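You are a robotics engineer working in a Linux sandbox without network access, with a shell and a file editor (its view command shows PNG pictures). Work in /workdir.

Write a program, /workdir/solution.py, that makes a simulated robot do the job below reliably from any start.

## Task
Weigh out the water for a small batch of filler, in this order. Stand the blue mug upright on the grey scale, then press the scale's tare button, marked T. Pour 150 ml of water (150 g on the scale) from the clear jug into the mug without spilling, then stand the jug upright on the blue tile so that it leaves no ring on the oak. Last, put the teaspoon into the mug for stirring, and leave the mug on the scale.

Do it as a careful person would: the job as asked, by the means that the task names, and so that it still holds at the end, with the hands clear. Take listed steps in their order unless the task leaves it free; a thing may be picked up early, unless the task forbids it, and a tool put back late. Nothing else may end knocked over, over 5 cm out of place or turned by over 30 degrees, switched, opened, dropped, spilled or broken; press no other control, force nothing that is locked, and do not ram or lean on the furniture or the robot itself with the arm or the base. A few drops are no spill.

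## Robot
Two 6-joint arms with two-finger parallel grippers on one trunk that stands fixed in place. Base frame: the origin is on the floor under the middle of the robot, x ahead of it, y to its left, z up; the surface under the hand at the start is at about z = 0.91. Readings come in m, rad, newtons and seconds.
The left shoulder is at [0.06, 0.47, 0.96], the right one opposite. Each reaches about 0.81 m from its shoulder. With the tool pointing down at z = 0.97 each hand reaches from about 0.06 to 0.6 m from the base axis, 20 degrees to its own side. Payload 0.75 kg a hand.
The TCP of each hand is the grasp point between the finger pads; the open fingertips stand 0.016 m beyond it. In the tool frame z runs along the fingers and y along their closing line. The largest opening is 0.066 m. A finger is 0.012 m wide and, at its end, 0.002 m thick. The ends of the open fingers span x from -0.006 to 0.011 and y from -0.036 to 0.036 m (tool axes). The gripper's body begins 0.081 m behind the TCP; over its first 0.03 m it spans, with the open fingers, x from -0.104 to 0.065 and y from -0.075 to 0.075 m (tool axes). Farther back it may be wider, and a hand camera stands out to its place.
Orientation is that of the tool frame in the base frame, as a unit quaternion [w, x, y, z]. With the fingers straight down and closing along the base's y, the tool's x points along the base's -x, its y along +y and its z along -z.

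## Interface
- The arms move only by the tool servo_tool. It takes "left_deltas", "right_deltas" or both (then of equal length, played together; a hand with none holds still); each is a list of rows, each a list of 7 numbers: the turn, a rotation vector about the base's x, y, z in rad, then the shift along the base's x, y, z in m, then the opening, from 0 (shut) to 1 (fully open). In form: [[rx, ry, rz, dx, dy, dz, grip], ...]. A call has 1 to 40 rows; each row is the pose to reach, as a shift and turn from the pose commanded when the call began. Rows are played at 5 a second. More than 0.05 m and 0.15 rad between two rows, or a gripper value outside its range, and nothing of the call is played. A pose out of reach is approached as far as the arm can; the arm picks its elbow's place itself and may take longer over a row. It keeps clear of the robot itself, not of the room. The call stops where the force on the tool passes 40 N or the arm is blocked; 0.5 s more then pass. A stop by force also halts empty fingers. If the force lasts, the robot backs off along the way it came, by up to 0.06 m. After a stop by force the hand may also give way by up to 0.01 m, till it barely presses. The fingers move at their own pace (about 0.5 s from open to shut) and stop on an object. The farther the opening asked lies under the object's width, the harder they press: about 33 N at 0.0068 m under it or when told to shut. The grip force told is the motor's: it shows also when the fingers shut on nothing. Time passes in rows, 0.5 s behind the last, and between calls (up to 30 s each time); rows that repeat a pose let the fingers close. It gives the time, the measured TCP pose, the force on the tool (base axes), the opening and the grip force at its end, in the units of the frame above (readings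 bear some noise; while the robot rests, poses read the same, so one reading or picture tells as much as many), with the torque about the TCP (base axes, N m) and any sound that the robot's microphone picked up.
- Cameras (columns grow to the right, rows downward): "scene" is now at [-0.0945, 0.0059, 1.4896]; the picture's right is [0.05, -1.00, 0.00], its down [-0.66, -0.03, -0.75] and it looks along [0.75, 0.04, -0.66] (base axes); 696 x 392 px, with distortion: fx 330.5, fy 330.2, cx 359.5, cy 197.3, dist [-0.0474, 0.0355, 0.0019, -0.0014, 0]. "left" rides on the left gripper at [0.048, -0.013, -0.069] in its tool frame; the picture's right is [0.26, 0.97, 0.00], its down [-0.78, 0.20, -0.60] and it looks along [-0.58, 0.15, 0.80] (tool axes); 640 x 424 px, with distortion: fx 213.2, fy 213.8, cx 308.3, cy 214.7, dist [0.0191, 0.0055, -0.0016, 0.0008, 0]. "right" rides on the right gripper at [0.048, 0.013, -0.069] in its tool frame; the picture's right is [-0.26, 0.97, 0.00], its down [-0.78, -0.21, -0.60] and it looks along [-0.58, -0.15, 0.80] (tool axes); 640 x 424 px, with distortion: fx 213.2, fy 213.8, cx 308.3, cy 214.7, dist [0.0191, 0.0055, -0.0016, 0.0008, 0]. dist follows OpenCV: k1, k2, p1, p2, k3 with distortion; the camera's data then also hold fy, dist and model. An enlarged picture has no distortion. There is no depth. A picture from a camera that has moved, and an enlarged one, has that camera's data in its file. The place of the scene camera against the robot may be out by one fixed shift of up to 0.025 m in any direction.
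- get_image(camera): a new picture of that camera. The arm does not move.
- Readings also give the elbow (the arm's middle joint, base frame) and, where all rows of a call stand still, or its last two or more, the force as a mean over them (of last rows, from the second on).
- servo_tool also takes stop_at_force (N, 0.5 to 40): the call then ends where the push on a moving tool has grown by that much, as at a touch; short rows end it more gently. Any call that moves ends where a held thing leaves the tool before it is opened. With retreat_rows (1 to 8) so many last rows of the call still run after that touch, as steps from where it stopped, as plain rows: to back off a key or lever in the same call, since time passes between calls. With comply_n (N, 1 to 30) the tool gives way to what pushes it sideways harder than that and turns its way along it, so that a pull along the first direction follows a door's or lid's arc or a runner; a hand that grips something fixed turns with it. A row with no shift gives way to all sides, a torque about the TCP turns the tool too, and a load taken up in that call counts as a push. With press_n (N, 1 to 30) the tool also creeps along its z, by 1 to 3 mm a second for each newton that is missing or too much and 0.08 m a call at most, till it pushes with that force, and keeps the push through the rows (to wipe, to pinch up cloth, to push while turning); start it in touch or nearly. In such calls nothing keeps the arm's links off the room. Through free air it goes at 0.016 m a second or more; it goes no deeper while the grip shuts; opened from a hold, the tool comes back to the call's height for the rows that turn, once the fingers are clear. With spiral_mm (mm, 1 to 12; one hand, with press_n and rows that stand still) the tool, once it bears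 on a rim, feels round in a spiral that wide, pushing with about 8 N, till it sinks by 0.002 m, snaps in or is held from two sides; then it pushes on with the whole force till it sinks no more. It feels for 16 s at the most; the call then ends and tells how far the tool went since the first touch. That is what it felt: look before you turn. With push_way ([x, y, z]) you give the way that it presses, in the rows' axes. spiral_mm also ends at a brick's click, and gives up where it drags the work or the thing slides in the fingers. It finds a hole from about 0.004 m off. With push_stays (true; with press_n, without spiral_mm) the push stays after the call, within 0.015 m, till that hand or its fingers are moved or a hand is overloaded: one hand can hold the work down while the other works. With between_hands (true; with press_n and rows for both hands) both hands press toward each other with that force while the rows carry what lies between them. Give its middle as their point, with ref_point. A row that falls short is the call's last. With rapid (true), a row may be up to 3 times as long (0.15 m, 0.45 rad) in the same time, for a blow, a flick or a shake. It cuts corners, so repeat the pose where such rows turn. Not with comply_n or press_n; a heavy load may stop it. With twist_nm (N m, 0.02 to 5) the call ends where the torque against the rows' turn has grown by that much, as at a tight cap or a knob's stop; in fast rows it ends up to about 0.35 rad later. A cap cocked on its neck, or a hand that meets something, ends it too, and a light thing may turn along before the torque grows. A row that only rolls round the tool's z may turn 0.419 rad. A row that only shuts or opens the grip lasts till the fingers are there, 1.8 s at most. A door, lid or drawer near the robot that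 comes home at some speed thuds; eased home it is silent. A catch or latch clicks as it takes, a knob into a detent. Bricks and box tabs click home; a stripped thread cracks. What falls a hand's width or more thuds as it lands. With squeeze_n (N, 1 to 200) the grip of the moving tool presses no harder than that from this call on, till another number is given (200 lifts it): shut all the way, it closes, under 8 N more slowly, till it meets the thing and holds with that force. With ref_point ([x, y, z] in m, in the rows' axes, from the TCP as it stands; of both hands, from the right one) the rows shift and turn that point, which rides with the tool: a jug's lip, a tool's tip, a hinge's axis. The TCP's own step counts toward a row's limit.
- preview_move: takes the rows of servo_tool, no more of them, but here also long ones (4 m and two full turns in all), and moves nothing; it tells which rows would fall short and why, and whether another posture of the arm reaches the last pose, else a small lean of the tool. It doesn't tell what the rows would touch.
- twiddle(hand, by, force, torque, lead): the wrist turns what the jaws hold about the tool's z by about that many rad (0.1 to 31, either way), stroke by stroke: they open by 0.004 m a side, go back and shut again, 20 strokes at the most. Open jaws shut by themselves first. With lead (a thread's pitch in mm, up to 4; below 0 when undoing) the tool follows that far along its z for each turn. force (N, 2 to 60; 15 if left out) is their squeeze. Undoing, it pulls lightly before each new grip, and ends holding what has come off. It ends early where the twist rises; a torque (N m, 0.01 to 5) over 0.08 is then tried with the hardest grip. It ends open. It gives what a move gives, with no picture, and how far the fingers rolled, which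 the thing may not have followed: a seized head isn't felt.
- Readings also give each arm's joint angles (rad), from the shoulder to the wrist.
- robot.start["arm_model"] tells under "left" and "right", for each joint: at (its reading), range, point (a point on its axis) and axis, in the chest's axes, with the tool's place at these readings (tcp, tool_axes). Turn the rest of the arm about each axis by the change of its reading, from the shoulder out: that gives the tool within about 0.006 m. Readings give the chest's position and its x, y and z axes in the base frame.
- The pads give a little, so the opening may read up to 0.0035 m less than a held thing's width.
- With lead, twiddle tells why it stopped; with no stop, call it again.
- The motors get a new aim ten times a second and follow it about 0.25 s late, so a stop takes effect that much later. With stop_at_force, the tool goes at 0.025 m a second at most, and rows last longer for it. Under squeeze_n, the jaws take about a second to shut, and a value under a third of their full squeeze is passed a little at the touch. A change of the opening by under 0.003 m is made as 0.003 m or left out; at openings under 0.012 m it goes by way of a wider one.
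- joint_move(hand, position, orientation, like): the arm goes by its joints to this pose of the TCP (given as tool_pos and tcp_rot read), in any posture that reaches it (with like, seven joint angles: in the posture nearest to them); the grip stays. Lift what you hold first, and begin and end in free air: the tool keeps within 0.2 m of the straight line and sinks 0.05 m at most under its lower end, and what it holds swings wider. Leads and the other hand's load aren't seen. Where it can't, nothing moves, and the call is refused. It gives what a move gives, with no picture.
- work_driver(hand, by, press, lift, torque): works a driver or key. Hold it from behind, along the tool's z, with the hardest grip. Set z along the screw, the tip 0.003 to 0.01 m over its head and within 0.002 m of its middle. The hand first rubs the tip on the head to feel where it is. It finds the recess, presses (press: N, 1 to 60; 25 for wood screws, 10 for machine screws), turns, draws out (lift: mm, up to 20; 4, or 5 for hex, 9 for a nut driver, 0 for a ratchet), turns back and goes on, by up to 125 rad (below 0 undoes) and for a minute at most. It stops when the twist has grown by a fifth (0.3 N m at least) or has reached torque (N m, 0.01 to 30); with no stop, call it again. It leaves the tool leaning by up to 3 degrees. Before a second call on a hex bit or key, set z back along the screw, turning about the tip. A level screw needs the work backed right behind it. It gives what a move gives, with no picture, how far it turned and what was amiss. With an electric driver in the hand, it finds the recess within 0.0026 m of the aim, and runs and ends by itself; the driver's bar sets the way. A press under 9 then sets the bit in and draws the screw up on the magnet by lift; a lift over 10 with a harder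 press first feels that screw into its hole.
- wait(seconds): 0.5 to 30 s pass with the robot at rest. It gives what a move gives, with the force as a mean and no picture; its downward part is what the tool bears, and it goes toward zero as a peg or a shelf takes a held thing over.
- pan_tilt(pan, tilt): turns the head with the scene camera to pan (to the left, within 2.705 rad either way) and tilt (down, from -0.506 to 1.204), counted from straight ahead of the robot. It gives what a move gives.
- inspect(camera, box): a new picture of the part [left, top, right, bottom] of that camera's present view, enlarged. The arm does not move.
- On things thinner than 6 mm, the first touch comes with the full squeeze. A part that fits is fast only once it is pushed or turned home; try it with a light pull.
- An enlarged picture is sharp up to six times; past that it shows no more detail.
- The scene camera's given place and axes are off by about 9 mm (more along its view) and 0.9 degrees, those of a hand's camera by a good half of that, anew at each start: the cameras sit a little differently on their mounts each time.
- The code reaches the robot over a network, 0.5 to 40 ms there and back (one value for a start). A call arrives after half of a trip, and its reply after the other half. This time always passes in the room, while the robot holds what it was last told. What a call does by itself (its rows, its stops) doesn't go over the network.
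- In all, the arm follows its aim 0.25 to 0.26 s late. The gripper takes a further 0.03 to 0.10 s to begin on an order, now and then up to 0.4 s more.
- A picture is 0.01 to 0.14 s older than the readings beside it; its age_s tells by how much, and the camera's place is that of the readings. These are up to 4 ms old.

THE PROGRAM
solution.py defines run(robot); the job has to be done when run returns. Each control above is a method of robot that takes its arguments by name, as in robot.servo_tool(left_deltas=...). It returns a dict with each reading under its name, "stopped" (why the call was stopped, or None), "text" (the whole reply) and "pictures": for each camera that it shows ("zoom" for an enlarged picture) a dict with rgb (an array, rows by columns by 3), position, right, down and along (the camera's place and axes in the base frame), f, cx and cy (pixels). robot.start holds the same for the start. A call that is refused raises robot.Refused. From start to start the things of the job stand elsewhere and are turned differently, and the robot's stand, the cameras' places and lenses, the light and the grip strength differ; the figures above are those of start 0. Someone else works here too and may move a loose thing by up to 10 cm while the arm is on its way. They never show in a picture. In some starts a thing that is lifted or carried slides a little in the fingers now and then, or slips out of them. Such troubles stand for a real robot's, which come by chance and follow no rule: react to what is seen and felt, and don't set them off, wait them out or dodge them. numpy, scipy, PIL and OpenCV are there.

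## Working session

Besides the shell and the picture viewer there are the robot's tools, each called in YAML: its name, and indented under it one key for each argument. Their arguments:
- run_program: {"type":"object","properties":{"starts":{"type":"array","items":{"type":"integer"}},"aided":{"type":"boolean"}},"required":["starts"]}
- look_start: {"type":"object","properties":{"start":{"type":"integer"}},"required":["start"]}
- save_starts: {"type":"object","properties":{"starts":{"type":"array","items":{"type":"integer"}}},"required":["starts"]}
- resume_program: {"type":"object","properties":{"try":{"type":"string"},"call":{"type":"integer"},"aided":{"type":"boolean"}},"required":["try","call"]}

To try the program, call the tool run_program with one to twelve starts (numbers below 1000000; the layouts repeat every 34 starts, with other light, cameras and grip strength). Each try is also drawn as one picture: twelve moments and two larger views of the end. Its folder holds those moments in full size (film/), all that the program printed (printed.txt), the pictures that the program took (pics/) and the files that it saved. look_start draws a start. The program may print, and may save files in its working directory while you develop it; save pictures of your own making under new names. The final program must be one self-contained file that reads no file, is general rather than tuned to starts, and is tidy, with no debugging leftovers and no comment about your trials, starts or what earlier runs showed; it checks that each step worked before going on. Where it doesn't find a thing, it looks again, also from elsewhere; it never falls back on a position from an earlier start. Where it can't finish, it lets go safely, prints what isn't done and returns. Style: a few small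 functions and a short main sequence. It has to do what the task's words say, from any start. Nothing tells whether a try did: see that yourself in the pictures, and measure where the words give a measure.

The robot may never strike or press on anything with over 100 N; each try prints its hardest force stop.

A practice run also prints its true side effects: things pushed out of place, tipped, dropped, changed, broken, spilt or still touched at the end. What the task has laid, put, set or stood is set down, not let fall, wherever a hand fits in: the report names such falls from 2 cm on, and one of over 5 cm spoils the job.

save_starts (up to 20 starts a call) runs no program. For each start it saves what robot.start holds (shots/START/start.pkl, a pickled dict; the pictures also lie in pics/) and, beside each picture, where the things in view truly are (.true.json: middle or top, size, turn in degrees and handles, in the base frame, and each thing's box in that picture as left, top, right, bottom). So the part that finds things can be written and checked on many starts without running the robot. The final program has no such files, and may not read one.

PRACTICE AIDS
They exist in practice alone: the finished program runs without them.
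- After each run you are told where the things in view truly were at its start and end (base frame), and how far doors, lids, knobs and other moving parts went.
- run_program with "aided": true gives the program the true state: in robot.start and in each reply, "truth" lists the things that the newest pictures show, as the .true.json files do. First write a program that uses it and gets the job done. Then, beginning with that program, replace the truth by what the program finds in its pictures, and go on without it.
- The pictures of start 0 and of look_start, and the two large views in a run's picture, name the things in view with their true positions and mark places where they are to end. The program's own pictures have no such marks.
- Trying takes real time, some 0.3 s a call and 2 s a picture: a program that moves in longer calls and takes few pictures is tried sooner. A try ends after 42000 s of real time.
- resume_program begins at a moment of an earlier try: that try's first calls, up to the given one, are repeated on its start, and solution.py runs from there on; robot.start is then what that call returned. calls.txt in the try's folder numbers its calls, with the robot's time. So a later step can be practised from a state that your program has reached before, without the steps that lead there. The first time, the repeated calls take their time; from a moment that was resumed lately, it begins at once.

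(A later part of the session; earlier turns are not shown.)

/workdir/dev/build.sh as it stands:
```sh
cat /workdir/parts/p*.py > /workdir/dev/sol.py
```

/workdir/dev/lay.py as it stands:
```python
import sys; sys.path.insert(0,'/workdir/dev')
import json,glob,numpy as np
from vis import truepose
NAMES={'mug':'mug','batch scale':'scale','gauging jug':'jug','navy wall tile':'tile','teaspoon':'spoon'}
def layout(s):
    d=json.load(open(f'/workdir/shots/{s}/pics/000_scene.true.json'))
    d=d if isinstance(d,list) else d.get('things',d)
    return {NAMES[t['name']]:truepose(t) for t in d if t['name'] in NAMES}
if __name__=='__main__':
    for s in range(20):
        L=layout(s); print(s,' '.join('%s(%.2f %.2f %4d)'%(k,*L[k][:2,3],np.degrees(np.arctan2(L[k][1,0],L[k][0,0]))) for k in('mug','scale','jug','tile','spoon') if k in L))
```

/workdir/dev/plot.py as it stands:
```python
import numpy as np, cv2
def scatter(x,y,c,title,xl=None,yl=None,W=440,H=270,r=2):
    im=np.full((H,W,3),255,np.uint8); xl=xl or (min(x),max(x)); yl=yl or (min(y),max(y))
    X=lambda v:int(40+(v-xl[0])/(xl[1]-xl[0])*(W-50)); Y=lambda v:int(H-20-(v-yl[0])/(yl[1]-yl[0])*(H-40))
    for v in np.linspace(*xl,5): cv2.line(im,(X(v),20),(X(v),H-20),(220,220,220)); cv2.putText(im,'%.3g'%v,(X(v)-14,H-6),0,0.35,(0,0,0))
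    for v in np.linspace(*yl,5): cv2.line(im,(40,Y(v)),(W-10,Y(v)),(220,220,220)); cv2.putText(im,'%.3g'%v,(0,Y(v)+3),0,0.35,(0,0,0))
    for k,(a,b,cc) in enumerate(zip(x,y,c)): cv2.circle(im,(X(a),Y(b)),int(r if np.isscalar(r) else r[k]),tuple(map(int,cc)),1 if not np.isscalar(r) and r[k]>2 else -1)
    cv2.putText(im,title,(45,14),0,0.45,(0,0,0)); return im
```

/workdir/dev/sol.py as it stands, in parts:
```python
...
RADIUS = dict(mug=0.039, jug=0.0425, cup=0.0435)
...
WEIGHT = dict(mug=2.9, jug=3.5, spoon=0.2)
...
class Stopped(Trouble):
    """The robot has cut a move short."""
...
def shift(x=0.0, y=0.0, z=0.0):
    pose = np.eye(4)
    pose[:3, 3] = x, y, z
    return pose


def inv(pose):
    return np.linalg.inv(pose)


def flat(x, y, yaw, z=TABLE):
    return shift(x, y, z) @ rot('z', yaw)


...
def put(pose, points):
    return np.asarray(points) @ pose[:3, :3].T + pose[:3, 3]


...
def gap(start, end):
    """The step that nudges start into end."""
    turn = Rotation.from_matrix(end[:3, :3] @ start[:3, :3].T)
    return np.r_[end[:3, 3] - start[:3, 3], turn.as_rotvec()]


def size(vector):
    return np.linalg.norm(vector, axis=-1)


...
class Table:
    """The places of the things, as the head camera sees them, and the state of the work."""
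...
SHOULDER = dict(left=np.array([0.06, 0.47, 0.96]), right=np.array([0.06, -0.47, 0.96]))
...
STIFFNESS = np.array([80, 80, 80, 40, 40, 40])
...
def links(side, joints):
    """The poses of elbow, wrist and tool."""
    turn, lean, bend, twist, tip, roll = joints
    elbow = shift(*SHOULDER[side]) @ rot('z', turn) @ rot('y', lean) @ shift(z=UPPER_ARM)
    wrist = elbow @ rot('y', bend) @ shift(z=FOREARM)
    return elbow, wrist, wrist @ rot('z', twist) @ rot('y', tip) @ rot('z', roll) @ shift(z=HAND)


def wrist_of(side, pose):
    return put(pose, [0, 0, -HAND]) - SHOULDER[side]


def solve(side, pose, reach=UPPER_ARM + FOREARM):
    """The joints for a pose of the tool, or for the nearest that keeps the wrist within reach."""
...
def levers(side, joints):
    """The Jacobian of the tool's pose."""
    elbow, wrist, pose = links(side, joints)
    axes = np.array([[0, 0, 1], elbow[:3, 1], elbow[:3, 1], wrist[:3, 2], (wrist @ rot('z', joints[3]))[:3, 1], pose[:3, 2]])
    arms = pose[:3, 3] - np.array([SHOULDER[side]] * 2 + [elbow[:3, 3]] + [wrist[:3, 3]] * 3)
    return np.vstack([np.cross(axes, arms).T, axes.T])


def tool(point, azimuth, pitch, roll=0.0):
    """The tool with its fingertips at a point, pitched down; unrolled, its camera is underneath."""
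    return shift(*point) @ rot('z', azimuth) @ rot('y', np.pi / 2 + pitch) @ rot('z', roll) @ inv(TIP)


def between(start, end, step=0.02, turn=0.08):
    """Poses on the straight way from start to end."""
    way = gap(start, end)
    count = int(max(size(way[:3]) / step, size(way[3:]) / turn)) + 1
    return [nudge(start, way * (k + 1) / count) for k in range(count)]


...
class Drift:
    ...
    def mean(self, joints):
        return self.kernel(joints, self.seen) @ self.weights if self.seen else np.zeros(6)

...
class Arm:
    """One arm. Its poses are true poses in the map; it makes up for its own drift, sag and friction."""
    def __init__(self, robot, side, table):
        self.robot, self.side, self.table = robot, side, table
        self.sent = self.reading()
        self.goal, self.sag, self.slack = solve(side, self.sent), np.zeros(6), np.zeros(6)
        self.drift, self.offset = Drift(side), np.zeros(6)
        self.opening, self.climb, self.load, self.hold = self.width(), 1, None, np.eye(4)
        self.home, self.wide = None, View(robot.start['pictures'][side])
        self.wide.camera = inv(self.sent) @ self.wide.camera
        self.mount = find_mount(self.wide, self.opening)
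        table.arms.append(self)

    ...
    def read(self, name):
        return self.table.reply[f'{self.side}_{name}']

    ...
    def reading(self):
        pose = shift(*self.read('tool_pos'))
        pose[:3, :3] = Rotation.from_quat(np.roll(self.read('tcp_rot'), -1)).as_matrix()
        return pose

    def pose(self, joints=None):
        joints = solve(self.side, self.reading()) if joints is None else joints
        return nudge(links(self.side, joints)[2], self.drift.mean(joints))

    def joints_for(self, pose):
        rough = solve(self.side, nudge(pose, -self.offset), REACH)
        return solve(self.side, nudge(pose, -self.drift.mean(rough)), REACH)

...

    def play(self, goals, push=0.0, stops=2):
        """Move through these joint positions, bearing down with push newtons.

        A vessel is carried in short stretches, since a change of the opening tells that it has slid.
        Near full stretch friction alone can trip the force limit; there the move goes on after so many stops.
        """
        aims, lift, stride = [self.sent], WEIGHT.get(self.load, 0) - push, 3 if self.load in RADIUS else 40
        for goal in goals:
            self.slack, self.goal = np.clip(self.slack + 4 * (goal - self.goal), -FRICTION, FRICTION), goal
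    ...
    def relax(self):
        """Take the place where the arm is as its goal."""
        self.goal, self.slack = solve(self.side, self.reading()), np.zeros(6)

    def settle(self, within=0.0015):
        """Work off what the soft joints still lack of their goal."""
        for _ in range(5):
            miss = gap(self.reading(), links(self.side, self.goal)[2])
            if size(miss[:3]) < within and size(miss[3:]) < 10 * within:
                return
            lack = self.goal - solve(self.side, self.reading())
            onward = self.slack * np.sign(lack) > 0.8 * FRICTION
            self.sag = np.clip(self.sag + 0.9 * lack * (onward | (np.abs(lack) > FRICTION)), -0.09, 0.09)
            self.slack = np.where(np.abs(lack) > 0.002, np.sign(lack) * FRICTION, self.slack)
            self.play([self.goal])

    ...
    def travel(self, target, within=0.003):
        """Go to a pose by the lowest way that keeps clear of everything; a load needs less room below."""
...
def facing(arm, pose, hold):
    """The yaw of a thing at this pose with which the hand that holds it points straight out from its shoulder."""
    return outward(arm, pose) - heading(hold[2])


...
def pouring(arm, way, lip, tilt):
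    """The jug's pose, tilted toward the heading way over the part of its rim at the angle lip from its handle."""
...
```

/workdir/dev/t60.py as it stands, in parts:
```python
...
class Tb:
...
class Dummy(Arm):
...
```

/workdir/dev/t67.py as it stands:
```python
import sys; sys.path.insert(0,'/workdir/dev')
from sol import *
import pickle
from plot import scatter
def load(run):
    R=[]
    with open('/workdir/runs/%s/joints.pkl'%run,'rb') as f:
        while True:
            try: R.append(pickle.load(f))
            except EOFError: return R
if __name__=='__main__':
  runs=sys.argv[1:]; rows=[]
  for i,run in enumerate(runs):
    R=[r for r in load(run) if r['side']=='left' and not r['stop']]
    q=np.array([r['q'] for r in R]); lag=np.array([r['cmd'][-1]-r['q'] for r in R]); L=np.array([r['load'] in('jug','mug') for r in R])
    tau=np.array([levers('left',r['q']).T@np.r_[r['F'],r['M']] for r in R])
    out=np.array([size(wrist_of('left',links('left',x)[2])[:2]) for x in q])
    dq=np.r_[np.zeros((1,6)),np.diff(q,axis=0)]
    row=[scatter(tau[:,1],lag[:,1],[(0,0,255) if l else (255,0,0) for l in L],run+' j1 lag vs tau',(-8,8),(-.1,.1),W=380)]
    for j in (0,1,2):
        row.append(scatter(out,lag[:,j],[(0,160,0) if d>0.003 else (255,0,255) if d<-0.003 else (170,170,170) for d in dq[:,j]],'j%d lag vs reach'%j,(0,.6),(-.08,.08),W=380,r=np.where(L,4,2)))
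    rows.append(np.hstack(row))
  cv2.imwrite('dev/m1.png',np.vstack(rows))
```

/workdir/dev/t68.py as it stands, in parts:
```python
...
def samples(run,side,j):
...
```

```bash
cd /workdir; cat > dev/t70.py <<'E'
import sys; sys.path.insert(0,'/workdir/dev')
from t68 import *
for j in (1,2,4):
  for run in sys.argv[1:]:
    for side in('left','right'):
        S=samples(run,side,j); o='%d %s %s'%(j,run,side[0])
        for ld in(None,'mug','jug'):
            for sg in(1,-1):
                T=[x for x in S if (x['load'] if x['load']!='spoon' else None)==ld and x['s']==sg]
                if len(T)<3: continue
                l1=np.array([-x['L'][2,1] for x in T]); lag=np.array([x['lag'] for x in T]); lev=np.array([x['lev'] for x in T])
                base={1:0.011-0.044*l1+sg*(0.004+0.029*l1),2:0.01-0.042*l1+sg*0.0105,4:sg*0.005+0*l1}[j]
                o+=' | %s%+d n%d %.0f (lev %.2f)'%(ld,sg,len(T),1000*np.median(lag-base),lev.mean())
        print(o)
E
python dev/t70.py 048_start10 048_start46 048_start87; grep -n "FRICTION\|STIFFNESS\|WEIGHT" parts/*.py
```

```text
1 048_start10 l | None+1 n9 -3 (lev 0.47) | None-1 n10 -16 (lev 0.34) | jug+1 n24 -8 (lev 0.59) | jug-1 n19 -18 (lev 0.61)
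1 048_start10 r | None+1 n3 -1 (lev 0.51) | None-1 n7 -4 (lev 0.33) | mug+1 n10 -7 (lev 0.59)
1 048_start46 l | None+1 n6 -3 (lev 0.57) | None-1 n5 -3 (lev 0.61) | jug+1 n20 -13 (lev 0.63) | jug-1 n7 -20 (lev 0.56)
1 048_start46 r | None+1 n11 -2 (lev 0.55) | None-1 n8 -5 (lev 0.54) | mug+1 n6 -7 (lev 0.59)
1 048_start87 l | None-1 n4 -7 (lev 0.51) | jug+1 n9 -15 (lev 0.69) | jug-1 n9 -16 (lev 0.61)
1 048_start87 r | None+1 n13 6 (lev 0.35) | None-1 n10 -6 (lev 0.29) | mug+1 n10 0 (lev 0.49) | mug-1 n5 -3 (lev 0.47)
2 048_start10 l | None+1 n16 -1 (lev 0.34) | None-1 n14 4 (lev 0.34) | jug+1 n21 -1 (lev 0.44) | jug-1 n15 -3 (lev 0.45)
2 048_start10 r | None+1 n16 -6 (lev 0.36) | None-1 n10 1 (lev 0.37) | mug+1 n4 -3 (lev 0.40) | mug-1 n8 -3 (lev 0.42)
2 048_start46 l | None+1 n10 -2 (lev 0.34) | None-1 n8 -0 (lev 0.37) | jug+1 n14 1 (lev 0.44) | jug-1 n20 3 (lev 0.41)
2 048_start46 r | None+1 n32 2 (lev 0.37) | None-1 n17 16 (lev 0.36) | mug+1 n7 -3 (lev 0.44) | mug-1 n6 -1 (lev 0.44)
2 048_start87 l | None+1 n6 -4 (lev 0.37) | None-1 n5 5 (lev 0.36) | jug+1 n14 -1 (lev 0.43) | jug-1 n12 4 (lev 0.46)
2 048_start87 r | None+1 n25 -2 (lev 0.34) | None-1 n13 -2 (lev 0.33) | mug+1 n8 -25 (lev 0.36) | mug-1 n11 -8 (lev 0.37)
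4 048_start10 l | None+1 n9 -2 (lev 0.02) | None-1 n19 2 (lev 0.01) | jug+1 n22 -1 (lev -0.01) | jug-1 n20 0 (lev 0.02)
4 048_start10 r | None+1 n11 2 (lev 0.05) | None-1 n17 6 (lev 0.05) | mug+1 n7 2 (lev 0.09) | mug-1 n4 3 (lev 0.08)
4 048_start46 l | None+1 n8 -1 (lev 0.02) | None-1 n11 7 (lev -0.01) | jug+1 n21 -3 (lev -0.13) | jug-1 n20 -4 (lev -0.14)
4 048_start46 r | None+1 n18 -2 (lev 0.02) | None-1 n25 3 (lev 0.03) | mug+1 n6 -4 (lev 0.13) | mug-1 n10 1 (lev 0.15)
4 048_start87 l | None+1 n7 -3 (lev -0.04) | None-1 n5 -2 (lev -0.06) | jug+1 n11 0 (lev -0.01) | jug-1 n16 -1 (lev -0.00)
4 048_start87 r | None+1 n17 1 (lev 0.04) | None-1 n27 -5 (lev 0.02) | mug+1 n8 15 (lev 0.07) | mug-1 n7 11 (lev 0.07)
parts/p1.py:27:WEIGHT = dict(mug=2.9, jug=3.5, spoon=0.2)
parts/p4.py:10:FRICTION = np.array([0.003, 0.013, 0.009, 0.004, 0.004, 0.003])
parts/p4.py:11:STIFFNESS = np.array([80, 80, 80, 40, 40, 40])
parts/p5.py:89:        aims, lift, stride = [self.sent], WEIGHT.get(self.load, 0) - push, 3 if self.load in RADIUS else 40
parts/p5.py:91:            self.slack, self.goal = np.clip(self.slack + 4 * (goal - self.goal), -FRICTION, FRICTION), goal
parts/p5.py:92:            lead = self.sag + self.slack + lift * levers(self.side, goal)[2] / STIFFNESS
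parts/p5.py:144:            onward = self.slack * np.sign(lack) > 0.8 * FRICTION
parts/p5.py:145:            self.sag = np.clip(self.sag + 0.9 * lack * (onward | (np.abs(lack) > FRICTION)), -0.09, 0.09)
parts/p5.py:146:            self.slack = np.where(np.abs(lack) > 0.002, np.sign(lack) * FRICTION, self.slack)
```

```bash
cd /workdir; cp -r parts dev/parts_loop1; python - <<'E'
import sys; sys.path.insert(0,'dev'); from ed import *
sub('p1',"WEIGHT = dict(mug=2.9, jug=3.5, spoon=0.2)\n","")
sub('p4',"""FRICTION = np.array([0.003, 0.013, 0.009, 0.004, 0.004, 0.003])
""","""# By how much the joints stick and droop (rad): a fixed part, and a part for each metre that the tool is out.
FRICTION = np.array([[0.002, 0.004, 0.0095, 0.0045, 0.0045, 0.002], [0, 0.028, 0, 0, 0, 0]])
DROOP = np.array([[0, -0.011, -0.01, 0, 0, 0], [0, 0.044, 0.042, 0, 0, 0]])
""")
sub('p5',"""        aims, lift, stride = [self.sent], WEIGHT.get(self.load, 0) - push, 3 if self.load in RADIUS else 40
        for goal in goals:
            self.slack, self.goal = np.clip(self.slack + 4 * (goal - self.goal), -FRICTION, FRICTION), goal
            lead = self.sag + self.slack + lift * levers(self.side, goal)[2] / STIFFNESS
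""","""        aims, (lift, stride) = [self.sent], (1.2, 3) if self.load in RADIUS else (0, 40)
        for goal in goals:
            upward = levers(self.side, goal)[2]
            self.friction, droop = [1, -upward[1]] @ FRICTION, [1, -upward[1]] @ DROOP
            self.slack, self.goal = np.clip(self.slack + 7 * (goal - self.goal), -self.friction, self.friction), goal
            lead = self.sag + self.slack - droop + (lift - push) * upward / STIFFNESS
""")
sub('p5',"""            onward = self.slack * np.sign(lack) > 0.8 * FRICTION
            self.sag = np.clip(self.sag + 0.9 * lack * (onward | (np.abs(lack) > FRICTION)), -0.09, 0.09)
            self.slack = np.where(np.abs(lack) > 0.002, np.sign(lack) * FRICTION, self.slack)
""","""            onward = self.slack * np.sign(lack) > 0.8 * self.friction
            self.sag = np.clip(self.sag + 0.9 * lack * (onward | (np.abs(lack) > self.friction)), -0.06, 0.06)
            self.slack = np.where(np.abs(lack) > 0.002, np.sign(lack) * self.friction, self.slack)
""")
sub('p5',"""        self.goal, self.sag, self.slack = solve(side, self.sent), np.zeros(6), np.zeros(6)
""","""        self.goal, self.friction = solve(side, self.sent), FRICTION[0]
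        self.sag, self.slack = np.zeros(6), np.zeros(6)
""")
E
sh dev/build.sh; cat > dev/test_track.py <<'E'
import sys; sys.path.insert(0,'/workdir/dev')
from sol import *
import sol
def run(robot):
    t=Table(robot); arms=[Arm(robot,s,t) for s in('left','right')]
    for a,k in zip(arms,(-1,1)):
        def P(reach,az,z,pitch=0.5,yaw=0.4): return tool(put(flat(*SHOULDER[a.side][:2],az*k),[reach,0,z]),az*k+k*yaw,pitch)
        a.travel(P(0.35,0.2,0.2)); out=[]
        for target in (P(0.55,0.3,0.2),P(0.72,0.5,0.2,0.45,0.2),P(0.62,0.3,0.2),P(0.72,0.3,0.2,0.45,0.2),P(0.72,0.3,0.25,0.45,0.2),P(0.72,0.3,0.2,0.45,0.2),P(0.4,0.1,0.2,1.0)):
            way=between(a.pose(a.goal),target,0.015,0.06); e=[]
            for i in range(0,len(way),2):
                a.play([a.joints_for(p) for p in way[i:i+2]]); e.append(1000*gap(links(a.side,a.goal)[2],a.reading())[:3])
            e=np.array(e); n=[0]; pl=a.play
            def cnt(*x,**k): n[0]+=1; return pl(*x,**k)
            a.play=cnt; a.settle(); a.play=pl
            out.append('z%s xy%.0f s%d/%.1f'%(e[:,2].round().astype(int).tolist(),size(e[:,:2]).max(),n[0],1000*size(gap(links(a.side,a.goal)[2],a.reading())[:3])))
        print(a.side,'\n  '.join(out))
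E
cp dev/test_track.py solution.py
```

```text
(no output)
```

run_program:
  starts: [10]

```text
start 10: the program ran to its end; ended at 116 s after 127 calls; force stops 8, the hardest at 40 N; side effects: none; picture: runs/050_start10/film.png
truly, at the start (base frame, m): mug middle [0.521, -0.221, 0.957], turned -173.0 degrees; batch scale middle [0.542, -0.028, 0.919], turned -77.0 degrees; batch scale tare button middle [0.471, -0.101, 0.929], slid to -0.0 (shut 0.0, open 0.002); gauging jug middle [0.4, 0.346, 0.97], turned 105.0 degrees; navy wall tile middle [0.577, 0.346, 0.914], turned 73.0 degrees; teaspoon middle [0.306, 0.04, 0.917], turned 175.0 degrees
truly, at the end (base frame, m): mug middle [0.521, -0.221, 0.957], turned -173.0 degrees; batch scale middle [0.542, -0.028, 0.919], turned -77.0 degrees; batch scale tare button middle [0.471, -0.101, 0.929], slid to -0.0 (shut 0.0, open 0.002); gauging jug middle [0.4, 0.346, 0.97], turned 105.0 degrees; navy wall tile middle [0.577, 0.346, 0.914], turned 73.0 degrees; teaspoon middle [0.306, 0.04, 0.917], turned 175.0 degrees
truly, parts that move: batch scale tare button slides from 0 (shut) to 2 (open) mm: -0 at the start, -0 to -0 on the way, -0 at the end
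left z[-1, -1, -1, 0, -1, 1, 1] xy3 s0/1.5
  z[1, 1, 2, 1, 0, -1, 1, 1] xy2 s6/1.5
  z[7, 8, 8, 8, 8, 7] xy2 s5/2.3
  z[-3, -2, -3, -4] xy3 s3/1.0
  z[1, 22] xy4 s6/1.2
  z[-9, -2] xy3 s4/1.2
  z[1, 1, 0, 0, 1, 0, 1, 1, 1, 2, 2, 1] xy4 s3/1.5
right z[-1, -1, 0, 0, 0, 2, 0] xy2 s0/0.9
  z[1, 1, 2, 1, 1, 1, 2, 2] xy1 s1/0.6
  z[0, -2, 0, 0, -1, -1] xy3 s1/1.3
  z[2, 2, 3, 2] xy2 s1/1.4
  z[1, 1] xy1 s0/1.5
  z[-1, 1] xy2 s5/1.6
  z[-1, -1, -1, -1, -3, -2, -3, -2, -3, -3, -3, -4] xy2 s5/2.3
```

```bash
cd /workdir; python - <<'E'
s=open('dev/test_track.py').read()
s=s.replace("    t=Table(robot); arms","    import dbg; robot=dbg.Spy(robot)\n    t=robot.table=Table(robot); arms")
open('dev/test_track.py','w').write(s)
E
cp dev/test_track.py solution.py
```

```text
(no output)
```

run_program:
  starts: [10]
  aided: true

```text
start 10: the program crashed; ended at 39 s after 39 calls; force stops 3, the hardest at 40 N; side effects: none; picture: runs/051_start10/film.png
truly, at the start (base frame, m): mug middle [0.521, -0.221, 0.957], turned -173.0 degrees; batch scale middle [0.542, -0.028, 0.919], turned -77.0 degrees; batch scale tare button middle [0.471, -0.101, 0.929], slid to -0.0 (shut 0.0, open 0.002); gauging jug middle [0.4, 0.346, 0.97], turned 105.0 degrees; navy wall tile middle [0.577, 0.346, 0.914], turned 73.0 degrees; teaspoon middle [0.306, 0.04, 0.917], turned 175.0 degrees
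truly, at the end (base frame, m): mug middle [0.521, -0.221, 0.957], turned -173.0 degrees; batch scale middle [0.542, -0.028, 0.919], turned -77.0 degrees; batch scale tare button middle [0.471, -0.101, 0.929], slid to -0.0 (shut 0.0, open 0.002); gauging jug middle [0.4, 0.346, 0.97], turned 105.0 degrees; navy wall tile middle [0.577, 0.346, 0.914], turned 73.0 degrees; teaspoon middle [0.306, 0.04, 0.917], turned 175.0 degrees; filler powder pot middle [0.73, -0.058, 0.965], turned 90.0 degrees
truly, parts that move: batch scale tare button slides from 0 (shut) to 2 (open) mm: -0 at the start, -0 to -0 on the way, -0 at the end
Traceback (most recent call last):
  File "solution.py", line 13, in run
    a.play([a.joints_for(p) for p in way[i:i+2]]); e.append(1000*gap(links(a.side,a.goal)[2],a.reading())[:3])
    ~~~~~~^^^^^^^^^^^^^^^^^^^^^^^^^^^^^^^^^^^^^^^
  File "/workdir/dev/sol.py", line 877, in play
    return self.play(goals[size(np.array(goals) - self.goal).argmin():], push, stops - 1)
           ~~~~~~~~~^^^^^^^^^^^^^^^^^^^^^^^^^^^^^^^^^^^^^^^^^^^^^^^^^^^^^^^^^^^^^^^^^^^^^
  File "/workdir/dev/sol.py", line 877, in play
    return self.play(goals[size(np.array(goals) - self.goal).argmin():], push, stops - 1)
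           ~~~~~~~~~^^^^^^^^^^^^^^^^^^^^^^^^^^^^^^^^^^^^^^^^^^^^^^^^^^^^^^^^^^^^^^^^^^^^^
  File "/workdir/dev/sol.py", line 879, in play
    raise Stopped(f'the {self.side} arm was {stopped}')
sol.Stopped: the left arm was stopped in row 2 (left hand): the force on the tool passed its limit at 40 N (the readings are from after the stop); the commanded pose is now the measured one
```

```bash
cd /workdir; cat > dev/t71.py <<'E'
import sys; sys.path.insert(0,'/workdir/dev')
from t67 import *
np.set_printoptions(precision=1,suppress=True,linewidth=220)
R=load(sys.argv[1]); lo,hi=int(sys.argv[2]),int(sys.argv[3]); prev=None
for r in R:
    if lo<=r['n']<=hi:
        L=levers(r['side'],r['q']); tau=L.T@np.r_[r['F'],r['M']]
        print(r['n'],'r%.3f'%size(wrist_of(r['side'],links(r['side'],r['q'])[2])),'q',r['q'].round(2).tolist(),'lag',(1000*(r['cmd'][-1]-r['q'])).round().astype(int).tolist(),'F%.0f'%size(np.array(r['F'])),'tau',tau,'rows',len(r['cmd']),'sag',(1000*r['sag'][1:3]).round(),'STOP'*bool(r['stop']))
E
python dev/t71.py 051_start10 9 40
```

```text
9 r0.462 q [-0.11, 0.29, 1.4, -0.9, 0.67, 1.09] lag [-4, 4, -21, 11, 9, -13] F19 tau [-1.4  1.   5.5  0.9  2.7 -0. ] rows 1 sag [ 2. -7.] 
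10 r0.476 q [-0.17, 0.35, 1.33, -0.85, 0.64, 1.02] lag [-3, 4, -20, 9, -3, -12] F19 tau [-1.3  0.5  5.1  0.7  3.1 -0.1] rows 2 sag [ 2. -7.] 
11 r0.491 q [-0.21, 0.41, 1.25, -0.82, 0.61, 0.96] lag [-7, 3, -21, 23, -5, -26] F20 tau [-0.8  0.5  5.1  0.7  3.1 -0.1] rows 2 sag [ 2. -7.] 
12 r0.507 q [-0.26, 0.47, 1.16, -0.74, 0.59, 0.86] lag [-4, 2, -19, 9, -2, -9] F21 tau [-1.4  0.7  5.3  0.5  3.4 -0. ] rows 2 sag [ 2. -7.] 
13 r0.522 q [-0.31, 0.54, 1.06, -0.68, 0.58, 0.78] lag [-2, 5, -27, 14, 2, -13] F22 tau [-1.1  0.   4.8  0.4  3.3 -0.1] rows 2 sag [ 2. -7.] 
14 r0.540 q [-0.35, 0.62, 0.94, -0.59, 0.58, 0.68] lag [-2, 6, -29, 9, 13, -10] F25 tau [-1.5  1.3  5.6  0.4  3.4 -0. ] rows 2 sag [ 2. -7.] 
15 r0.558 q [-0.38, 0.71, 0.8, -0.52, 0.6, 0.59] lag [-4, 7, -32, 19, 13, -20] F29 tau [-1.7  1.6  6.   0.4  3.9 -0. ] rows 2 sag [ 2. -7.] 
16 r0.577 q [-0.42, 0.82, 0.62, -0.42, 0.64, 0.47] lag [-2, 5, -32, 3, 11, -5] F32 tau [-1.4  1.6  6.   0.2  4.7 -0. ] rows 2 sag [ 2. -7.] 
17 r0.586 q [-0.43, 0.88, 0.51, -0.38, 0.67, 0.42] lag [0, 8, -37, 2, 18, -5] F36 tau [-1.8  2.5  6.3  0.1  4.9 -0.1] rows 1 sag [ 2. -7.] 
18 r0.587 q [-0.43, 0.89, 0.49, -0.4, 0.69, 0.43] lag [5, 1, -22, -4, 8, 1] F35 tau [-3.1  1.8  5.7  0.1  4.8  0.1] rows 1 sag [ 4. -8.] 
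19 r0.586 q [-0.43, 0.89, 0.51, -0.4, 0.67, 0.44] lag [4, -48, -7, 3, 5, -5] F37 tau [ 2.   0.1 -4.8  0.  -4.6  0.1] rows 1 sag [4. 6.] 
20 r0.586 q [-0.43, 0.88, 0.51, -0.39, 0.69, 0.43] lag [2, -46, -23, 6, 8, -6] F13 tau [ 0.5  3.9  0.8  0.2 -0.7 -0. ] rows 1 sag [-4.  6.] 
21 r0.587 q [-0.43, 0.88, 0.5, -0.4, 0.67, 0.43] lag [-3, -47, -12, 2, 7, -4] F31 tau [ 1.9  1.2 -3.3  0.2 -3.6  0.1] rows 1 sag [-4.  6.] 
22 r0.585 q [-0.43, 0.88, 0.52, -0.4, 0.69, 0.44] lag [-2, -43, -8, 8, 10, -4] F14 tau [ 1.7  2.  -0.8  0.2 -1.8 -0. ] rows 1 sag [-4. 16.] 
23 r0.572 q [-0.39, 0.8, 0.67, -0.49, 0.65, 0.54] lag [3, -51, 1, 11, 6, -10] F34 tau [ 1.5  0.3 -5.2 -0.2 -4.5  0.1] rows 2 sag [-4. 16.] 
24 r0.559 q [-0.34, 0.73, 0.79, -0.56, 0.64, 0.63] lag [4, -50, 2, 1, 3, 2] F31 tau [ 1.1  1.3 -4.6 -0.3 -3.8  0.1] rows 2 sag [-4. 16.] 
25 r0.547 q [-0.3, 0.66, 0.89, -0.64, 0.65, 0.73] lag [2, -47, 1, 12, 6, -12] F28 tau [ 2.1  1.7 -4.4 -0.1 -4.1  0.1] rows 2 sag [-4. 16.] 
26 r0.536 q [-0.25, 0.61, 0.97, -0.7, 0.66, 0.81] lag [5, -44, -1, 2, 12, -7] F27 tau [ 1.4  0.7 -5.1 -0.5 -4.1  0.1] rows 2 sag [-4. 16.] 
27 r0.527 q [-0.2, 0.57, 1.03, -0.76, 0.69, 0.89] lag [4, -45, 1, 5, 8, -7] F27 tau [ 1.6  1.1 -5.  -0.5 -4.1  0.1] rows 2 sag [-4. 16.] 
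28 r0.519 q [-0.14, 0.53, 1.08, -0.81, 0.73, 0.96] lag [3, -47, 7, 7, 1, -8] F24 tau [ 2.2  1.1 -4.6 -0.4 -3.9  0.1] rows 2 sag [-4. 16.] 
29 r0.519 q [-0.14, 0.52, 1.08, -0.79, 0.71, 0.95] lag [3, -44, -12, 7, -4, -5] F8 tau [-0.   4.9  3.8  0.7  1.2 -0.1] rows 1 sag [-10.  16.] 
30 r0.536 q [-0.16, 0.6, 0.97, -0.72, 0.66, 0.84] lag [-5, 0, -22, 20, 4, -20] F23 tau [-1.3  0.4  5.   0.5  3.5 -0.1] rows 2 sag [-10.  16.] 
31 r0.555 q [-0.19, 0.7, 0.82, -0.6, 0.64, 0.7] lag [-5, -1, -20, 16, -2, -20] F26 tau [-1.3  0.5  5.2  0.4  4.  -0. ] rows 2 sag [-10.  16.] 
32 r0.575 q [-0.21, 0.81, 0.64, -0.47, 0.65, 0.53] lag [-5, -2, -20, 19, 5, -21] F32 tau [-2.1  1.6  5.9  0.2  4.4 -0. ] rows 2 sag [-10.  16.] 
33 r0.585 q [-0.22, 0.88, 0.53, -0.39, 0.67, 0.44] lag [-4, 3, -31, 13, 12, -16] F34 tau [-1.6  2.2  6.   0.2  4.7 -0. ] rows 1 sag [-10.  16.] 
34 r0.587 q [-0.23, 0.89, 0.51, -0.39, 0.68, 0.43] lag [-2, 0, -25, 8, 11, -12] F35 tau [-2.9  2.   5.9  0.1  4.9  0.1] rows 1 sag [-1. -0.] 
35 r0.598 q [-0.23, 0.94, 0.33, -0.34, 0.8, 0.37] lag [-2, -2, -21, 14, 9, -18] F38 tau [-2.3  3.7  6.3 -0.   5.6 -0. ] rows 2 sag [-1. -0.] 
36 r0.600 q [-0.23, 0.93, 0.28, -0.31, 0.85, 0.33] lag [0, -44, -31, -2, 19, -4] F8 tau [ 1.7  4.1  1.9  0.5 -0.2 -0.1] rows 2 sag [-1. -0.] 
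37 r0.595 q [-0.23, 0.9, 0.39, -0.35, 0.78, 0.37] lag [-1, -47, 20, -5, -20, 8] F6 tau [-0.4  0.1  0.8 -0.1  0.9 -0. ] rows 2 sag [-1. -0.] STOP
38 r0.595 q [-0.23, 0.89, 0.37, -0.34, 0.78, 0.36] lag [3, -42, 35, -15, -21, 15] F33 tau [-1.8  3.5  6.   0.1  4.9 -0. ] rows 2 sag [-1. -0.] STOP
39 r0.594 q [-0.23, 0.89, 0.39, -0.35, 0.77, 0.37] lag [3, -39, 19, -7, -14, 4] F30 tau [-1.3  3.1  5.4  0.1  4.3 -0.1] rows 2 sag [-1. -0.] STOP
```

```bash
cd /workdir; cat > dev/test_stair.py <<'E'
import sys; sys.path.insert(0,'/workdir/dev')
from sol import *
import sol, dbg
def run(robot):
    robot=dbg.Spy(robot); t=robot.table=Table(robot); arms=[Arm(robot,s,t) for s in('left','right')]; a=arms[0]
    def Q(bend): return np.array([-0.3,1.14-bend/2,bend,-0.4,0.66+(0.5-bend)/2+0.0,0.43])
    def raw(cmds):
        aims=[a.sent]
        for c in cmds: aims+=between(aims[-1],links('left',c)[2],0.045,0.14)
        aims=aims[1:]
        for i in range(0,len(aims),40):
            part=aims[i:i+40]
            r=t.reply=robot.servo_tool(left_deltas=[np.r_[np.roll(gap(a.sent,p),3),1].tolist() for p in part]); a.sent=a.reading() if r['stopped'] else part[-1]
            if r['stopped']: return 'STOP '+r['stopped'][:18]
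        return 'ok'
    def lead(q,s1,s2):
        u=levers('left',q)[2]; f,d=[1,-u[1]]@FRICTION,[1,-u[1]]@DROOP
        return q-d+f*[0,s1,s2,0,0,0]
    def stairs(b0,b1,db,rep=1):
        out=[]; bs=np.linspace(b0,b1,int(abs(b1-b0)/db)+1)
        for x,y in zip(bs,bs[1:]):
            m=Q(y); m[2 if b1>b0 else 1]=Q(x)[2 if b1>b0 else 1]
            out+=([lead(m,-1,0)]*rep+[lead(Q(y),0,1)]*rep) if b1>b0 else ([lead(m,0,-1)]*rep+[lead(Q(y),1,0)]*rep)
        return out
    def smooth(b0,b1,db):
        s=np.sign(b1-b0); return [lead(Q(b),-s,s) for b in np.linspace(b0,b1,int(abs(b1-b0)/db)+1)[1:]]
    a.play(list(np.linspace(a.goal,Q(1.0),30)))
    for far in(0.5,0.36):
      for name,f in(('smooth .12',lambda x,y:smooth(x,y,0.12)),('smooth .05',lambda x,y:smooth(x,y,0.05)),('smooth .02',lambda x,y:smooth(x,y,0.02)),('stairs .04',lambda x,y:stairs(x,y,0.04)),('stairs .04x2',lambda x,y:stairs(x,y,0.04,2))):
        o=raw(f(1.0,far)); b=solve('left',a.reading())[2]; F=size(np.array(a.read('force')))
        i=raw(f(b,1.0)); b2=solve('left',a.reading())[2]
        print('far',far,name,'out',o,'%.2f F%.0f'%(b,F),'in',i,'%.2f'%b2)
        for _ in range(4):
            b=solve('left',a.reading())[2]
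            if b<0.9: print('   escape',raw(stairs(b,1.0,0.04,2)))
E
cp dev/test_stair.py solution.py
```

```text
(no output)
```

run_program:
  starts: [10]
  aided: true

```text
start 10: the program ran to its end; ended at 167 s after 37 calls; force stops 8, the hardest at 40 N; side effects: none; picture: runs/052_start10/film.png
truly, at the start (base frame, m): mug middle [0.521, -0.221, 0.957], turned -173.0 degrees; batch scale middle [0.542, -0.028, 0.919], turned -77.0 degrees; batch scale tare button middle [0.471, -0.101, 0.929], slid to -0.0 (shut 0.0, open 0.002); gauging jug middle [0.4, 0.346, 0.97], turned 105.0 degrees; navy wall tile middle [0.577, 0.346, 0.914], turned 73.0 degrees; teaspoon middle [0.306, 0.04, 0.917], turned 175.0 degrees
truly, at the end (base frame, m): mug middle [0.521, -0.221, 0.957], turned -173.0 degrees; batch scale middle [0.542, -0.028, 0.919], turned -77.0 degrees; batch scale tare button middle [0.471, -0.101, 0.929], slid to -0.0 (shut 0.0, open 0.002); gauging jug middle [0.4, 0.346, 0.97], turned 105.0 degrees; navy wall tile middle [0.577, 0.346, 0.914], turned 73.0 degrees; teaspoon middle [0.306, 0.04, 0.917], turned 175.0 degrees; filler powder pot middle [0.73, -0.058, 0.965], turned 90.0 degrees
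truly, parts that move: batch scale tare button slides from 0 (shut) to 2 (open) mm: -0 at the start, -0 to -0 on the way, -0 at the end
far 0.5 smooth .12 out ok 0.50 F35 in ok 0.99
far 0.5 smooth .05 out ok 0.51 F31 in ok 1.00
far 0.5 smooth .02 out ok 0.51 F36 in ok 0.99
far 0.5 stairs .04 out ok 0.51 F33 in ok 1.00
far 0.5 stairs .04x2 out ok 0.49 F6 in ok 1.00
far 0.36 smooth .12 out ok 0.36 F38 in STOP stopped in row 3 ( 0.50
   escape ok
far 0.36 smooth .05 out ok 0.30 F36 in STOP stopped in row 4 ( 0.34
   escape STOP stopped in row 11 
   escape ok
far 0.36 smooth .02 out ok 0.36 F36 in STOP stopped in row 4 ( 0.36
   escape STOP stopped in row 16 
   escape ok
far 0.36 stairs .04 out ok 0.35 F14 in STOP stopped in row 7 ( 0.42
   escape ok
far 0.36 stairs .04x2 out ok 0.32 F4 in STOP stopped in row 12  0.36
   escape STOP stopped in row 11 
   escape ok
```

```bash
cd /workdir; python - <<'E'
import sys; sys.path.insert(0,'dev'); from ed import *
sub('p5','''        """Work off what the soft joints still lack of their goal."""''','''        """Work off what the soft joints still lack of their goal, unless something is in the way."""''')
sub('p5',"""            lack = self.goal - solve(self.side, self.reading())
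""","""            if self.read('force')[2] > 20:
                self.relax()
                raise Stopped(f'the {self.side} hand bears on something')
            lack = self.goal - solve(self.side, self.reading())
""")
sub('p5',"push=0.0, stops=2","push=0.0, stops=3")
E
sh dev/build.sh; cat > dev/t72.py <<'E'
import sys; sys.path.insert(0,'/workdir/dev')
sys.argv+=['','']
from t60 import *
t=Tb(); arm=Dummy('left',t)
print('D:     ',(0.6,0.66,0.70,0.73,0.76,0.78))
for p in(0.35,0.5,0.7,0.85):
  for k in(-0.1,0.15,0.35):
    G=tool((0.0785,0,0.076),-(np.pi/2+k),p)@shift(z=0.016); hold=inv(G); o='p%.2f k%+.2f '%(p,k)
    for dl in(0,0.25,0.5):
      o+=' |d%.2f'%dl
      for D in(0.6,0.66,0.70,0.73,0.76,0.78):
        t.things=dict(mug=flat(*put(flat(.06,.47,-0.75),[D,0,0])[:2],0,.928)); b=(9,0)
        for sw in np.arange(-12,13)*0.1:
          for lip in(np.pi-dl,np.pi+dl):
            way=facing(arm,t.things['mug'],hold)+sw+lip
            P=[pouring(arm,way,lip,x)@G for x in(0,.3,.6,.75,.9,1.05,1.2,1.35)]; J=np.array([solve('left',x) for x in P])
            if J[:,4].min()>0.3 and abs(J[:,3]).max()<2.45 and abs(np.diff(J[:,3])).max()<1 and abs(J[:,5]).max()<2.85:
                b=min(b,(max(size(wrist_of('left',x)) for x in P),sw))
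        o+=' %3.0f/%+.1f'%(1000*b[0],b[1]) if b[0]<9 else '     -   '
    print(o)
E
OMP_NUM_THREADS=1 python dev/t72.py
```

```text
D:      (0.6, 0.66, 0.7, 0.73, 0.76, 0.78)
p0.35 k-0.10  |d0.00 486/+0.6 530/+0.5 567/+0.5 587/+0.1 607/+0.2 626/+0.2 |d0.25 443/+0.6 499/+0.6 533/+0.5 561/+0.5 590/+0.5 609/+0.5 |d0.50 439/+0.8 492/+0.7 530/+0.7 559/+0.7 588/+0.7 607/+0.7
p0.35 k+0.15  |d0.00 517/+0.5 535/-0.1 568/+0.0 595/+0.0 623/+0.0 641/+0.0 |d0.25 460/+0.5 514/+0.5 551/+0.5 579/+0.5 589/+0.2 607/+0.2 |d0.50 421/+0.5 477/+0.5 515/+0.5 543/+0.5 572/+0.4 591/+0.4
p0.35 k+0.35  |d0.00 503/-0.2 555/-0.2 590/-0.2 617/-0.2 644/-0.2 662/-0.2 |d0.25 495/+0.5 547/+0.5 583/+0.5 571/+0.0 599/+0.0 617/+0.0 |d0.50 437/+0.5 491/+0.5 528/+0.5 557/+0.5 585/+0.5 589/+0.2
p0.50 k-0.10  |d0.00 513/+0.6 535/+0.2 571/+0.2 599/+0.2 627/+0.2 646/+0.2 |d0.25 462/+0.5 516/+0.4 553/+0.4 581/+0.4 610/+0.4 629/+0.4 |d0.50 455/+0.7 511/+0.7 549/+0.7 577/+0.7 606/+0.7 625/+0.7
p0.50 k+0.15  |d0.00 496/+0.0 549/+0.0 585/+0.0 613/+0.0 641/+0.0 659/+0.0 |d0.25 499/+0.6 525/+0.1 553/+0.2 580/+0.2 608/+0.2 627/+0.2 |d0.50 444/+0.5 498/+0.4 535/+0.4 563/+0.4 591/+0.4 610/+0.4
p0.50 k+0.35  |d0.00 519/-0.2 570/-0.2 606/-0.2 633/-0.2 660/-0.2 678/-0.2 |d0.25 475/+0.0 527/+0.0 563/+0.0 590/+0.0 617/+0.0 635/+0.0 |d0.50 462/+0.5 517/+0.5 535/+0.2 562/+0.3 590/+0.3 608/+0.2
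p0.70 k-0.10  |d0.00 514/+0.2 567/+0.2 603/+0.2 631/+0.2 658/+0.2 677/+0.2 |d0.25 495/+0.4 549/+0.4 585/+0.4 613/+0.4 641/+0.4 660/+0.4 |d0.50 487/+0.7 542/+0.7 579/+0.7 607/+0.7 635/+0.7 654/+0.7
p0.70 k+0.15  |d0.00 527/+0.0 579/+0.0 615/+0.0 642/+0.0 670/+0.0 688/+0.0 |d0.25 497/+0.2 549/+0.2 585/+0.2 612/+0.2 640/+0.2 659/+0.2 |d0.50 477/+0.4 531/+0.4 567/+0.4 595/+0.4 623/+0.4 641/+0.4
p0.70 k+0.35  |d0.00 544/-0.2 596/-0.2 631/-0.2 658/-0.2 686/-0.2 704/-0.2 |d0.25 506/+0.0 558/+0.0 593/+0.0 620/+0.0 647/+0.0 666/+0.0 |d0.50 479/+0.2 531/+0.2 567/+0.2 594/+0.2 622/+0.2 640/+0.2
p0.85 k-0.10  |d0.00 542/+0.2 595/+0.2 631/+0.2 658/+0.2 685/+0.2 704/+0.2 |d0.25 523/+0.4 576/+0.4 612/+0.4 640/+0.4 668/+0.4 686/+0.4 |d0.50 514/+0.7 568/+0.7 604/+0.7 632/+0.7 660/+0.7 679/+0.7
p0.85 k+0.15  |d0.00 553/+0.0 605/+0.0 640/+0.0 667/+0.0 695/+0.0 713/-0.1 |d0.25 524/+0.2 577/+0.2 613/+0.2 640/+0.2 667/+0.2 685/+0.2 |d0.50 506/+0.4 558/+0.4 594/+0.4 622/+0.4 649/+0.4 668/+0.4
p0.85 k+0.35  |d0.00 566/-0.2 618/-0.2 653/-0.2 680/-0.2 708/-0.2 726/-0.3 |d0.25 532/+0.0 584/+0.0 619/+0.0 646/+0.0 673/+0.0 691/+0.0 |d0.50 506/+0.2 559/+0.2 594/+0.2 621/+0.2 648/+0.2 667/+0.2
```

```bash
cd /workdir; for r in 048_start46 048_start87; do echo $r; awk '/>> take jug/{f=1} /== STEP put the tea/{f=0} f' runs/$r/log.txt | grep -o "w[0-9.]* H\[.*\] t[0-9]* f[0-9]*\|>>.*" | sed 's/  */ /g' | tr '\n' ';' | cut -c1-2600; echo; done; for r in 035_start46 039_start87 046_start46 044_start87; do echo $r; awk '/>> take jug/{f=1} f' runs/$r/log.txt | grep "servo_tool\|>>" | cut -c1-120 | awk '/w[0-9]\./{n++} n>0&&n<14' ; done | cut -d' ' -f1,3,5- | head -70
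```

```text
048_start46
>> take jug;w8.9 H[ 26 -46 13] t4 f926;w8.9 H[ 27 -46 13] t4 f923;w8.9 H[ 27 -45 13] t3 f934;w8.9 H[ 25 -45 13] t3 f935;w8.9 H[ 25 -45 13] t2 f936;w8.9 H[ 24 -45 12] t2 f938;w8.9 H[ 23 -44 12] t2 f940;w8.9 H[ 22 -44 12] t2 f939;w8.9 H[ 22 -45 12] t3 f960;w8.9 H[ 21 -45 11] t3 f959;w8.9 H[ 21 -45 10] t3 f960;w8.9 H[ 21 -44 10] t3 f974;w8.9 H[ 20 -45 10] t3 f964;w8.7 H[ 21 -45 10] t1 f964;w8.7 H[ 22 -45 9] t9 f945;w8.7 H[ 24 -44 9] t16 f948;w8.7 H[ 25 -45 10] t22 f950;w8.7 H[ 26 -45 9] t29 f955;w8.7 H[ 26 -46 10] t31 f956;w8.7 H[ 26 -45 9] t31 f972;w8.7 H[ 26 -45 10] t31 f976;w8.7 H[ 26 -46 10] t30 f975;w8.7 H[ 25 -45 10] t21 f973;w8.7 H[ 23 -45 9] t12 f973;w8.7 H[ 21 -44 9] t5 f978;w8.7 H[ 21 -44 10] t3 f977;w8.7 H[ 21 -45 10] t2 f961;>> set_down tile;w8.7 H[ 21 -44 10] t2 f946;w8.7 H[ 21 -44 10] t2 f932;w8.7 H[ 21 -44 11] t2 f935;w8.7 H[ 23 -43 10] t2 f937;w8.7 H[ 23 -43 10] t2 f937;w8.7 H[ 22 -44 11] t2 f934;w8.7 H[ 22 -44 11] t2 f924;w8.7 H[ 22 -44 10] t2 f920;w8.7 H[ 22 -44 10] t1 f926;w8.7 H[ 23 -44 11] t1 f926;w8.7 H[ 22 -44 11] t1 f927;w8.7 H[ 22 -44 11] t1 f923;w8.7 H[ 22 -44 11] t1 f919;w8.7 H[ 22 -43 11] t1 f917;w8.7 H[ 23 -43 10] t2 f917;w8.7 H[ 22 -44 11] t1 f922;w8.7 H[ 23 -44 10] t2 f932;w8.7 H[ 23 -44 11] t2 f931;w8.7 H[ 23 -44 11] t2 f933;w8.7 H[ 23 -44 11] t3 f935;w8.7 H[ 23 -43 11] t2 f934;w8.7 H[ 23 -43 11] t3 f933;w8.7 H[ 23 -44 11] t2 f931;w8.7 H[ 23 -44 11] t2 f933;w8.7 H[ 23 -44 11] t1 f924;w8.6 H[ 23 -44 11] t1 f919;w8.6 H[ 23 -44 11] t1 f917;w8.6 H[ 24 -44 10] t1 f917;>> release;

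048_start87
>> take jug;>> recover;>> release;>> take jug;w8.8 H[ 29 -58 19] t4 f926;w8.8 H[ 29 -57 19] t3 f926;w8.8 H[ 29 -58 19] t3 f931;w8.8 H[ 29 -59 17] t3 f931;w8.8 H[ 29 -59 17] t3 f933;w8.6 H[ 29 -59 16] t4 f962;w8.5 H[ 27 -58 15] t4 f1008;w8.5 H[ 25 -60 14] t4 f1043;w8.6 H[ 22 -63 11] t3 f1055;w8.5 H[ 22 -64 9] t2 f1056;w8.6 H[ 24 -65 6] t2 f986;w8.6 H[ 24 -64 7] t3 f965;w8.6 H[ 24 -64 6] t3 f957;w8.6 H[ 23 -66 6] t9 f944;w8.6 H[ 21 -66 6] t16 f949;w8.6 H[ 19 -66 6] t22 f953;w8.6 H[ 17 -66 6] t28 f963;w8.6 H[ 16 -65 5] t31 f966;w8.6 H[ 16 -65 6] t31 f966;w8.5 H[ 16 -65 5] t31 f974;w8.5 H[ 16 -65 5] t31 f977;w8.5 H[ 16 -65 6] t31 f975;w8.5 H[ 16 -65 5] t31 f985;w8.5 H[ 19 -66 5] t21 f977;w8.5 H[ 22 -66 6] t12 f975;w8.5 H[ 24 -66 5] t3 f975;w8.6 H[ 25 -66 7] t2 f970;>> set_down tile;w8.6 H[ 26 -66 6] t4 f965;w8.6 H[ 25 -66 5] t4 f964;w8.6 H[ 26 -65 6] t1 f939;w8.6 H[ 25 -66 5] t3 f932;w8.6 H[ 25 -66 5] t3 f932;w8.6 H[ 26 -66 6] t3 f932;w8.6 H[ 25 -65 5] t3 f930;w8.6 H[ 25 -65 5] t3 f932;w8.6 H[ 26 -66 5] t3 f922;w8.6 H[ 25 -65 6] t3 f918;w8.6 H[ 25 -65 5] t3 f918;>> release;

035_start46
117 t133.6 n1 p[378.1 366.2 999.4] F[ 1.4 -2.8  4. ] w7.0
118 t134.8 n3 p[ 381.7  366.5 1031.2] F[  3.2  -2.4 -13.5] w7.0 H[12  6 40] t1 f942
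119 t135.7 n1 p[ 378.   367.6 1022.5] F[-1.9  1.2  1. ] w7.0 H[13  5 40] t1 f932
124 t147.2 n40 p[ 590.7 -148.1 1052. ] F[-29.6  -7.4  -3.3] w65.9
125 t148.2 n2 p[ 594.4 -140.8 1045.8] F[-31.3  -8.1  -2.1] w65.9
127 t149.8 n3 p[ 408.6  334.3 1030.5] F[-10.8   1.5  -0.7] w10.1 H[32  4 31] t23 f908
039_start87
113 t151.5 n3 p[ 285.3 -512.  1198.7] F[ 2.5 -1.7  0.2] w0.0
  turn_handle jug
  take jug
122 t162.3 n36 p[ 337.8  118.4 1134.2] F[-14.4  12.4 -12.9] w30.1
123 t163.0 n1 p[ 339.5  116.5 1132. ] F[ 2.9 -0.9  7.4] w30.1
126 t166.4 n8 p[ 323.8   89.5 1062.5] F[ 9.9 -9.3  6.8] w30.1
127 t167.2 n1 p[ 323.8   89.9 1062.4] F[ 5.  -6.9  2.2] w30.1
130 t169.6 n4 p[ 321.7   83.9 1031.5] F[ 3.2 -1.4  6.9] w30.1
131 t170.3 n1 p[ 321.5   83.9 1028.5] F[ 2.4 -2.3  6.4] w30.1
134 t172.2 n1 p[ 321.3   83.8 1026.8] F[3.2 0.2 6.9] w3.1
135 t173.3 n3 p[ 322.6   81.6 1056.2] F[ -4.3   6.5 -11.6] w3.1 H[25 60 49] t1 f939
136 t174.1 n1 p[ 320.6   83.3 1048.3] F[ 16.9 -16.6   3.6] w3.1 H[24 61 49] t0 f931
  set_down
140 t177.4 n3 p[ 323.2   78.8 1047.6] F[ 16.1 -16.6   2.9] w2.9 H[22 60 53] t4 f925
141 t178.6 n3 p[ 324.8   73.8 1046.9] F[ 15.3 -16.2   2.8] w2.9 H[21 59 52] t4 f925
142 t179.8 n3 p[ 328.    68.7 1046.8] F[ 14.9 -17.4   2.7] w2.9 H[20 58 52] t4 f926
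143 t180.9 n3 p[ 329.3   64.3 1047. ] F[ 12.6 -15.    0.4] w2.9 H[20 57 51] t4 f927
144 t182.0 n3 p[ 331.4   60.3 1049.6] F[ -4.8   8.8 -10.1] w2.9 H[18 56 51] t5 f931
145 t183.2 n3 p[ 332.5   55.1 1054. ] F[-11.2  17.2 -11. ] w2.9 H[18 55 50] t6 f935
146 t184.5 n3 p[ 335.    51.3 1051.8] F[ -9.5  17.4 -10.9] w2.9 H[18 55 50] t6 f933
147 t185.7 n3 p[ 337.8   44.9 1050.6] F[ -9.7  18.1 -10.7] w2.9 H[19 54 50] t6 f932
148 t186.8 n3 p[ 340.5   39.7 1049.7] F[ -7.9  19.1 -11.7] w2.9 H[20 53 49] t6 f930
046_start46
044_start87awk: fatal: cannot open file `runs/046_start46/log.txt' for reading: No such file or directory
```

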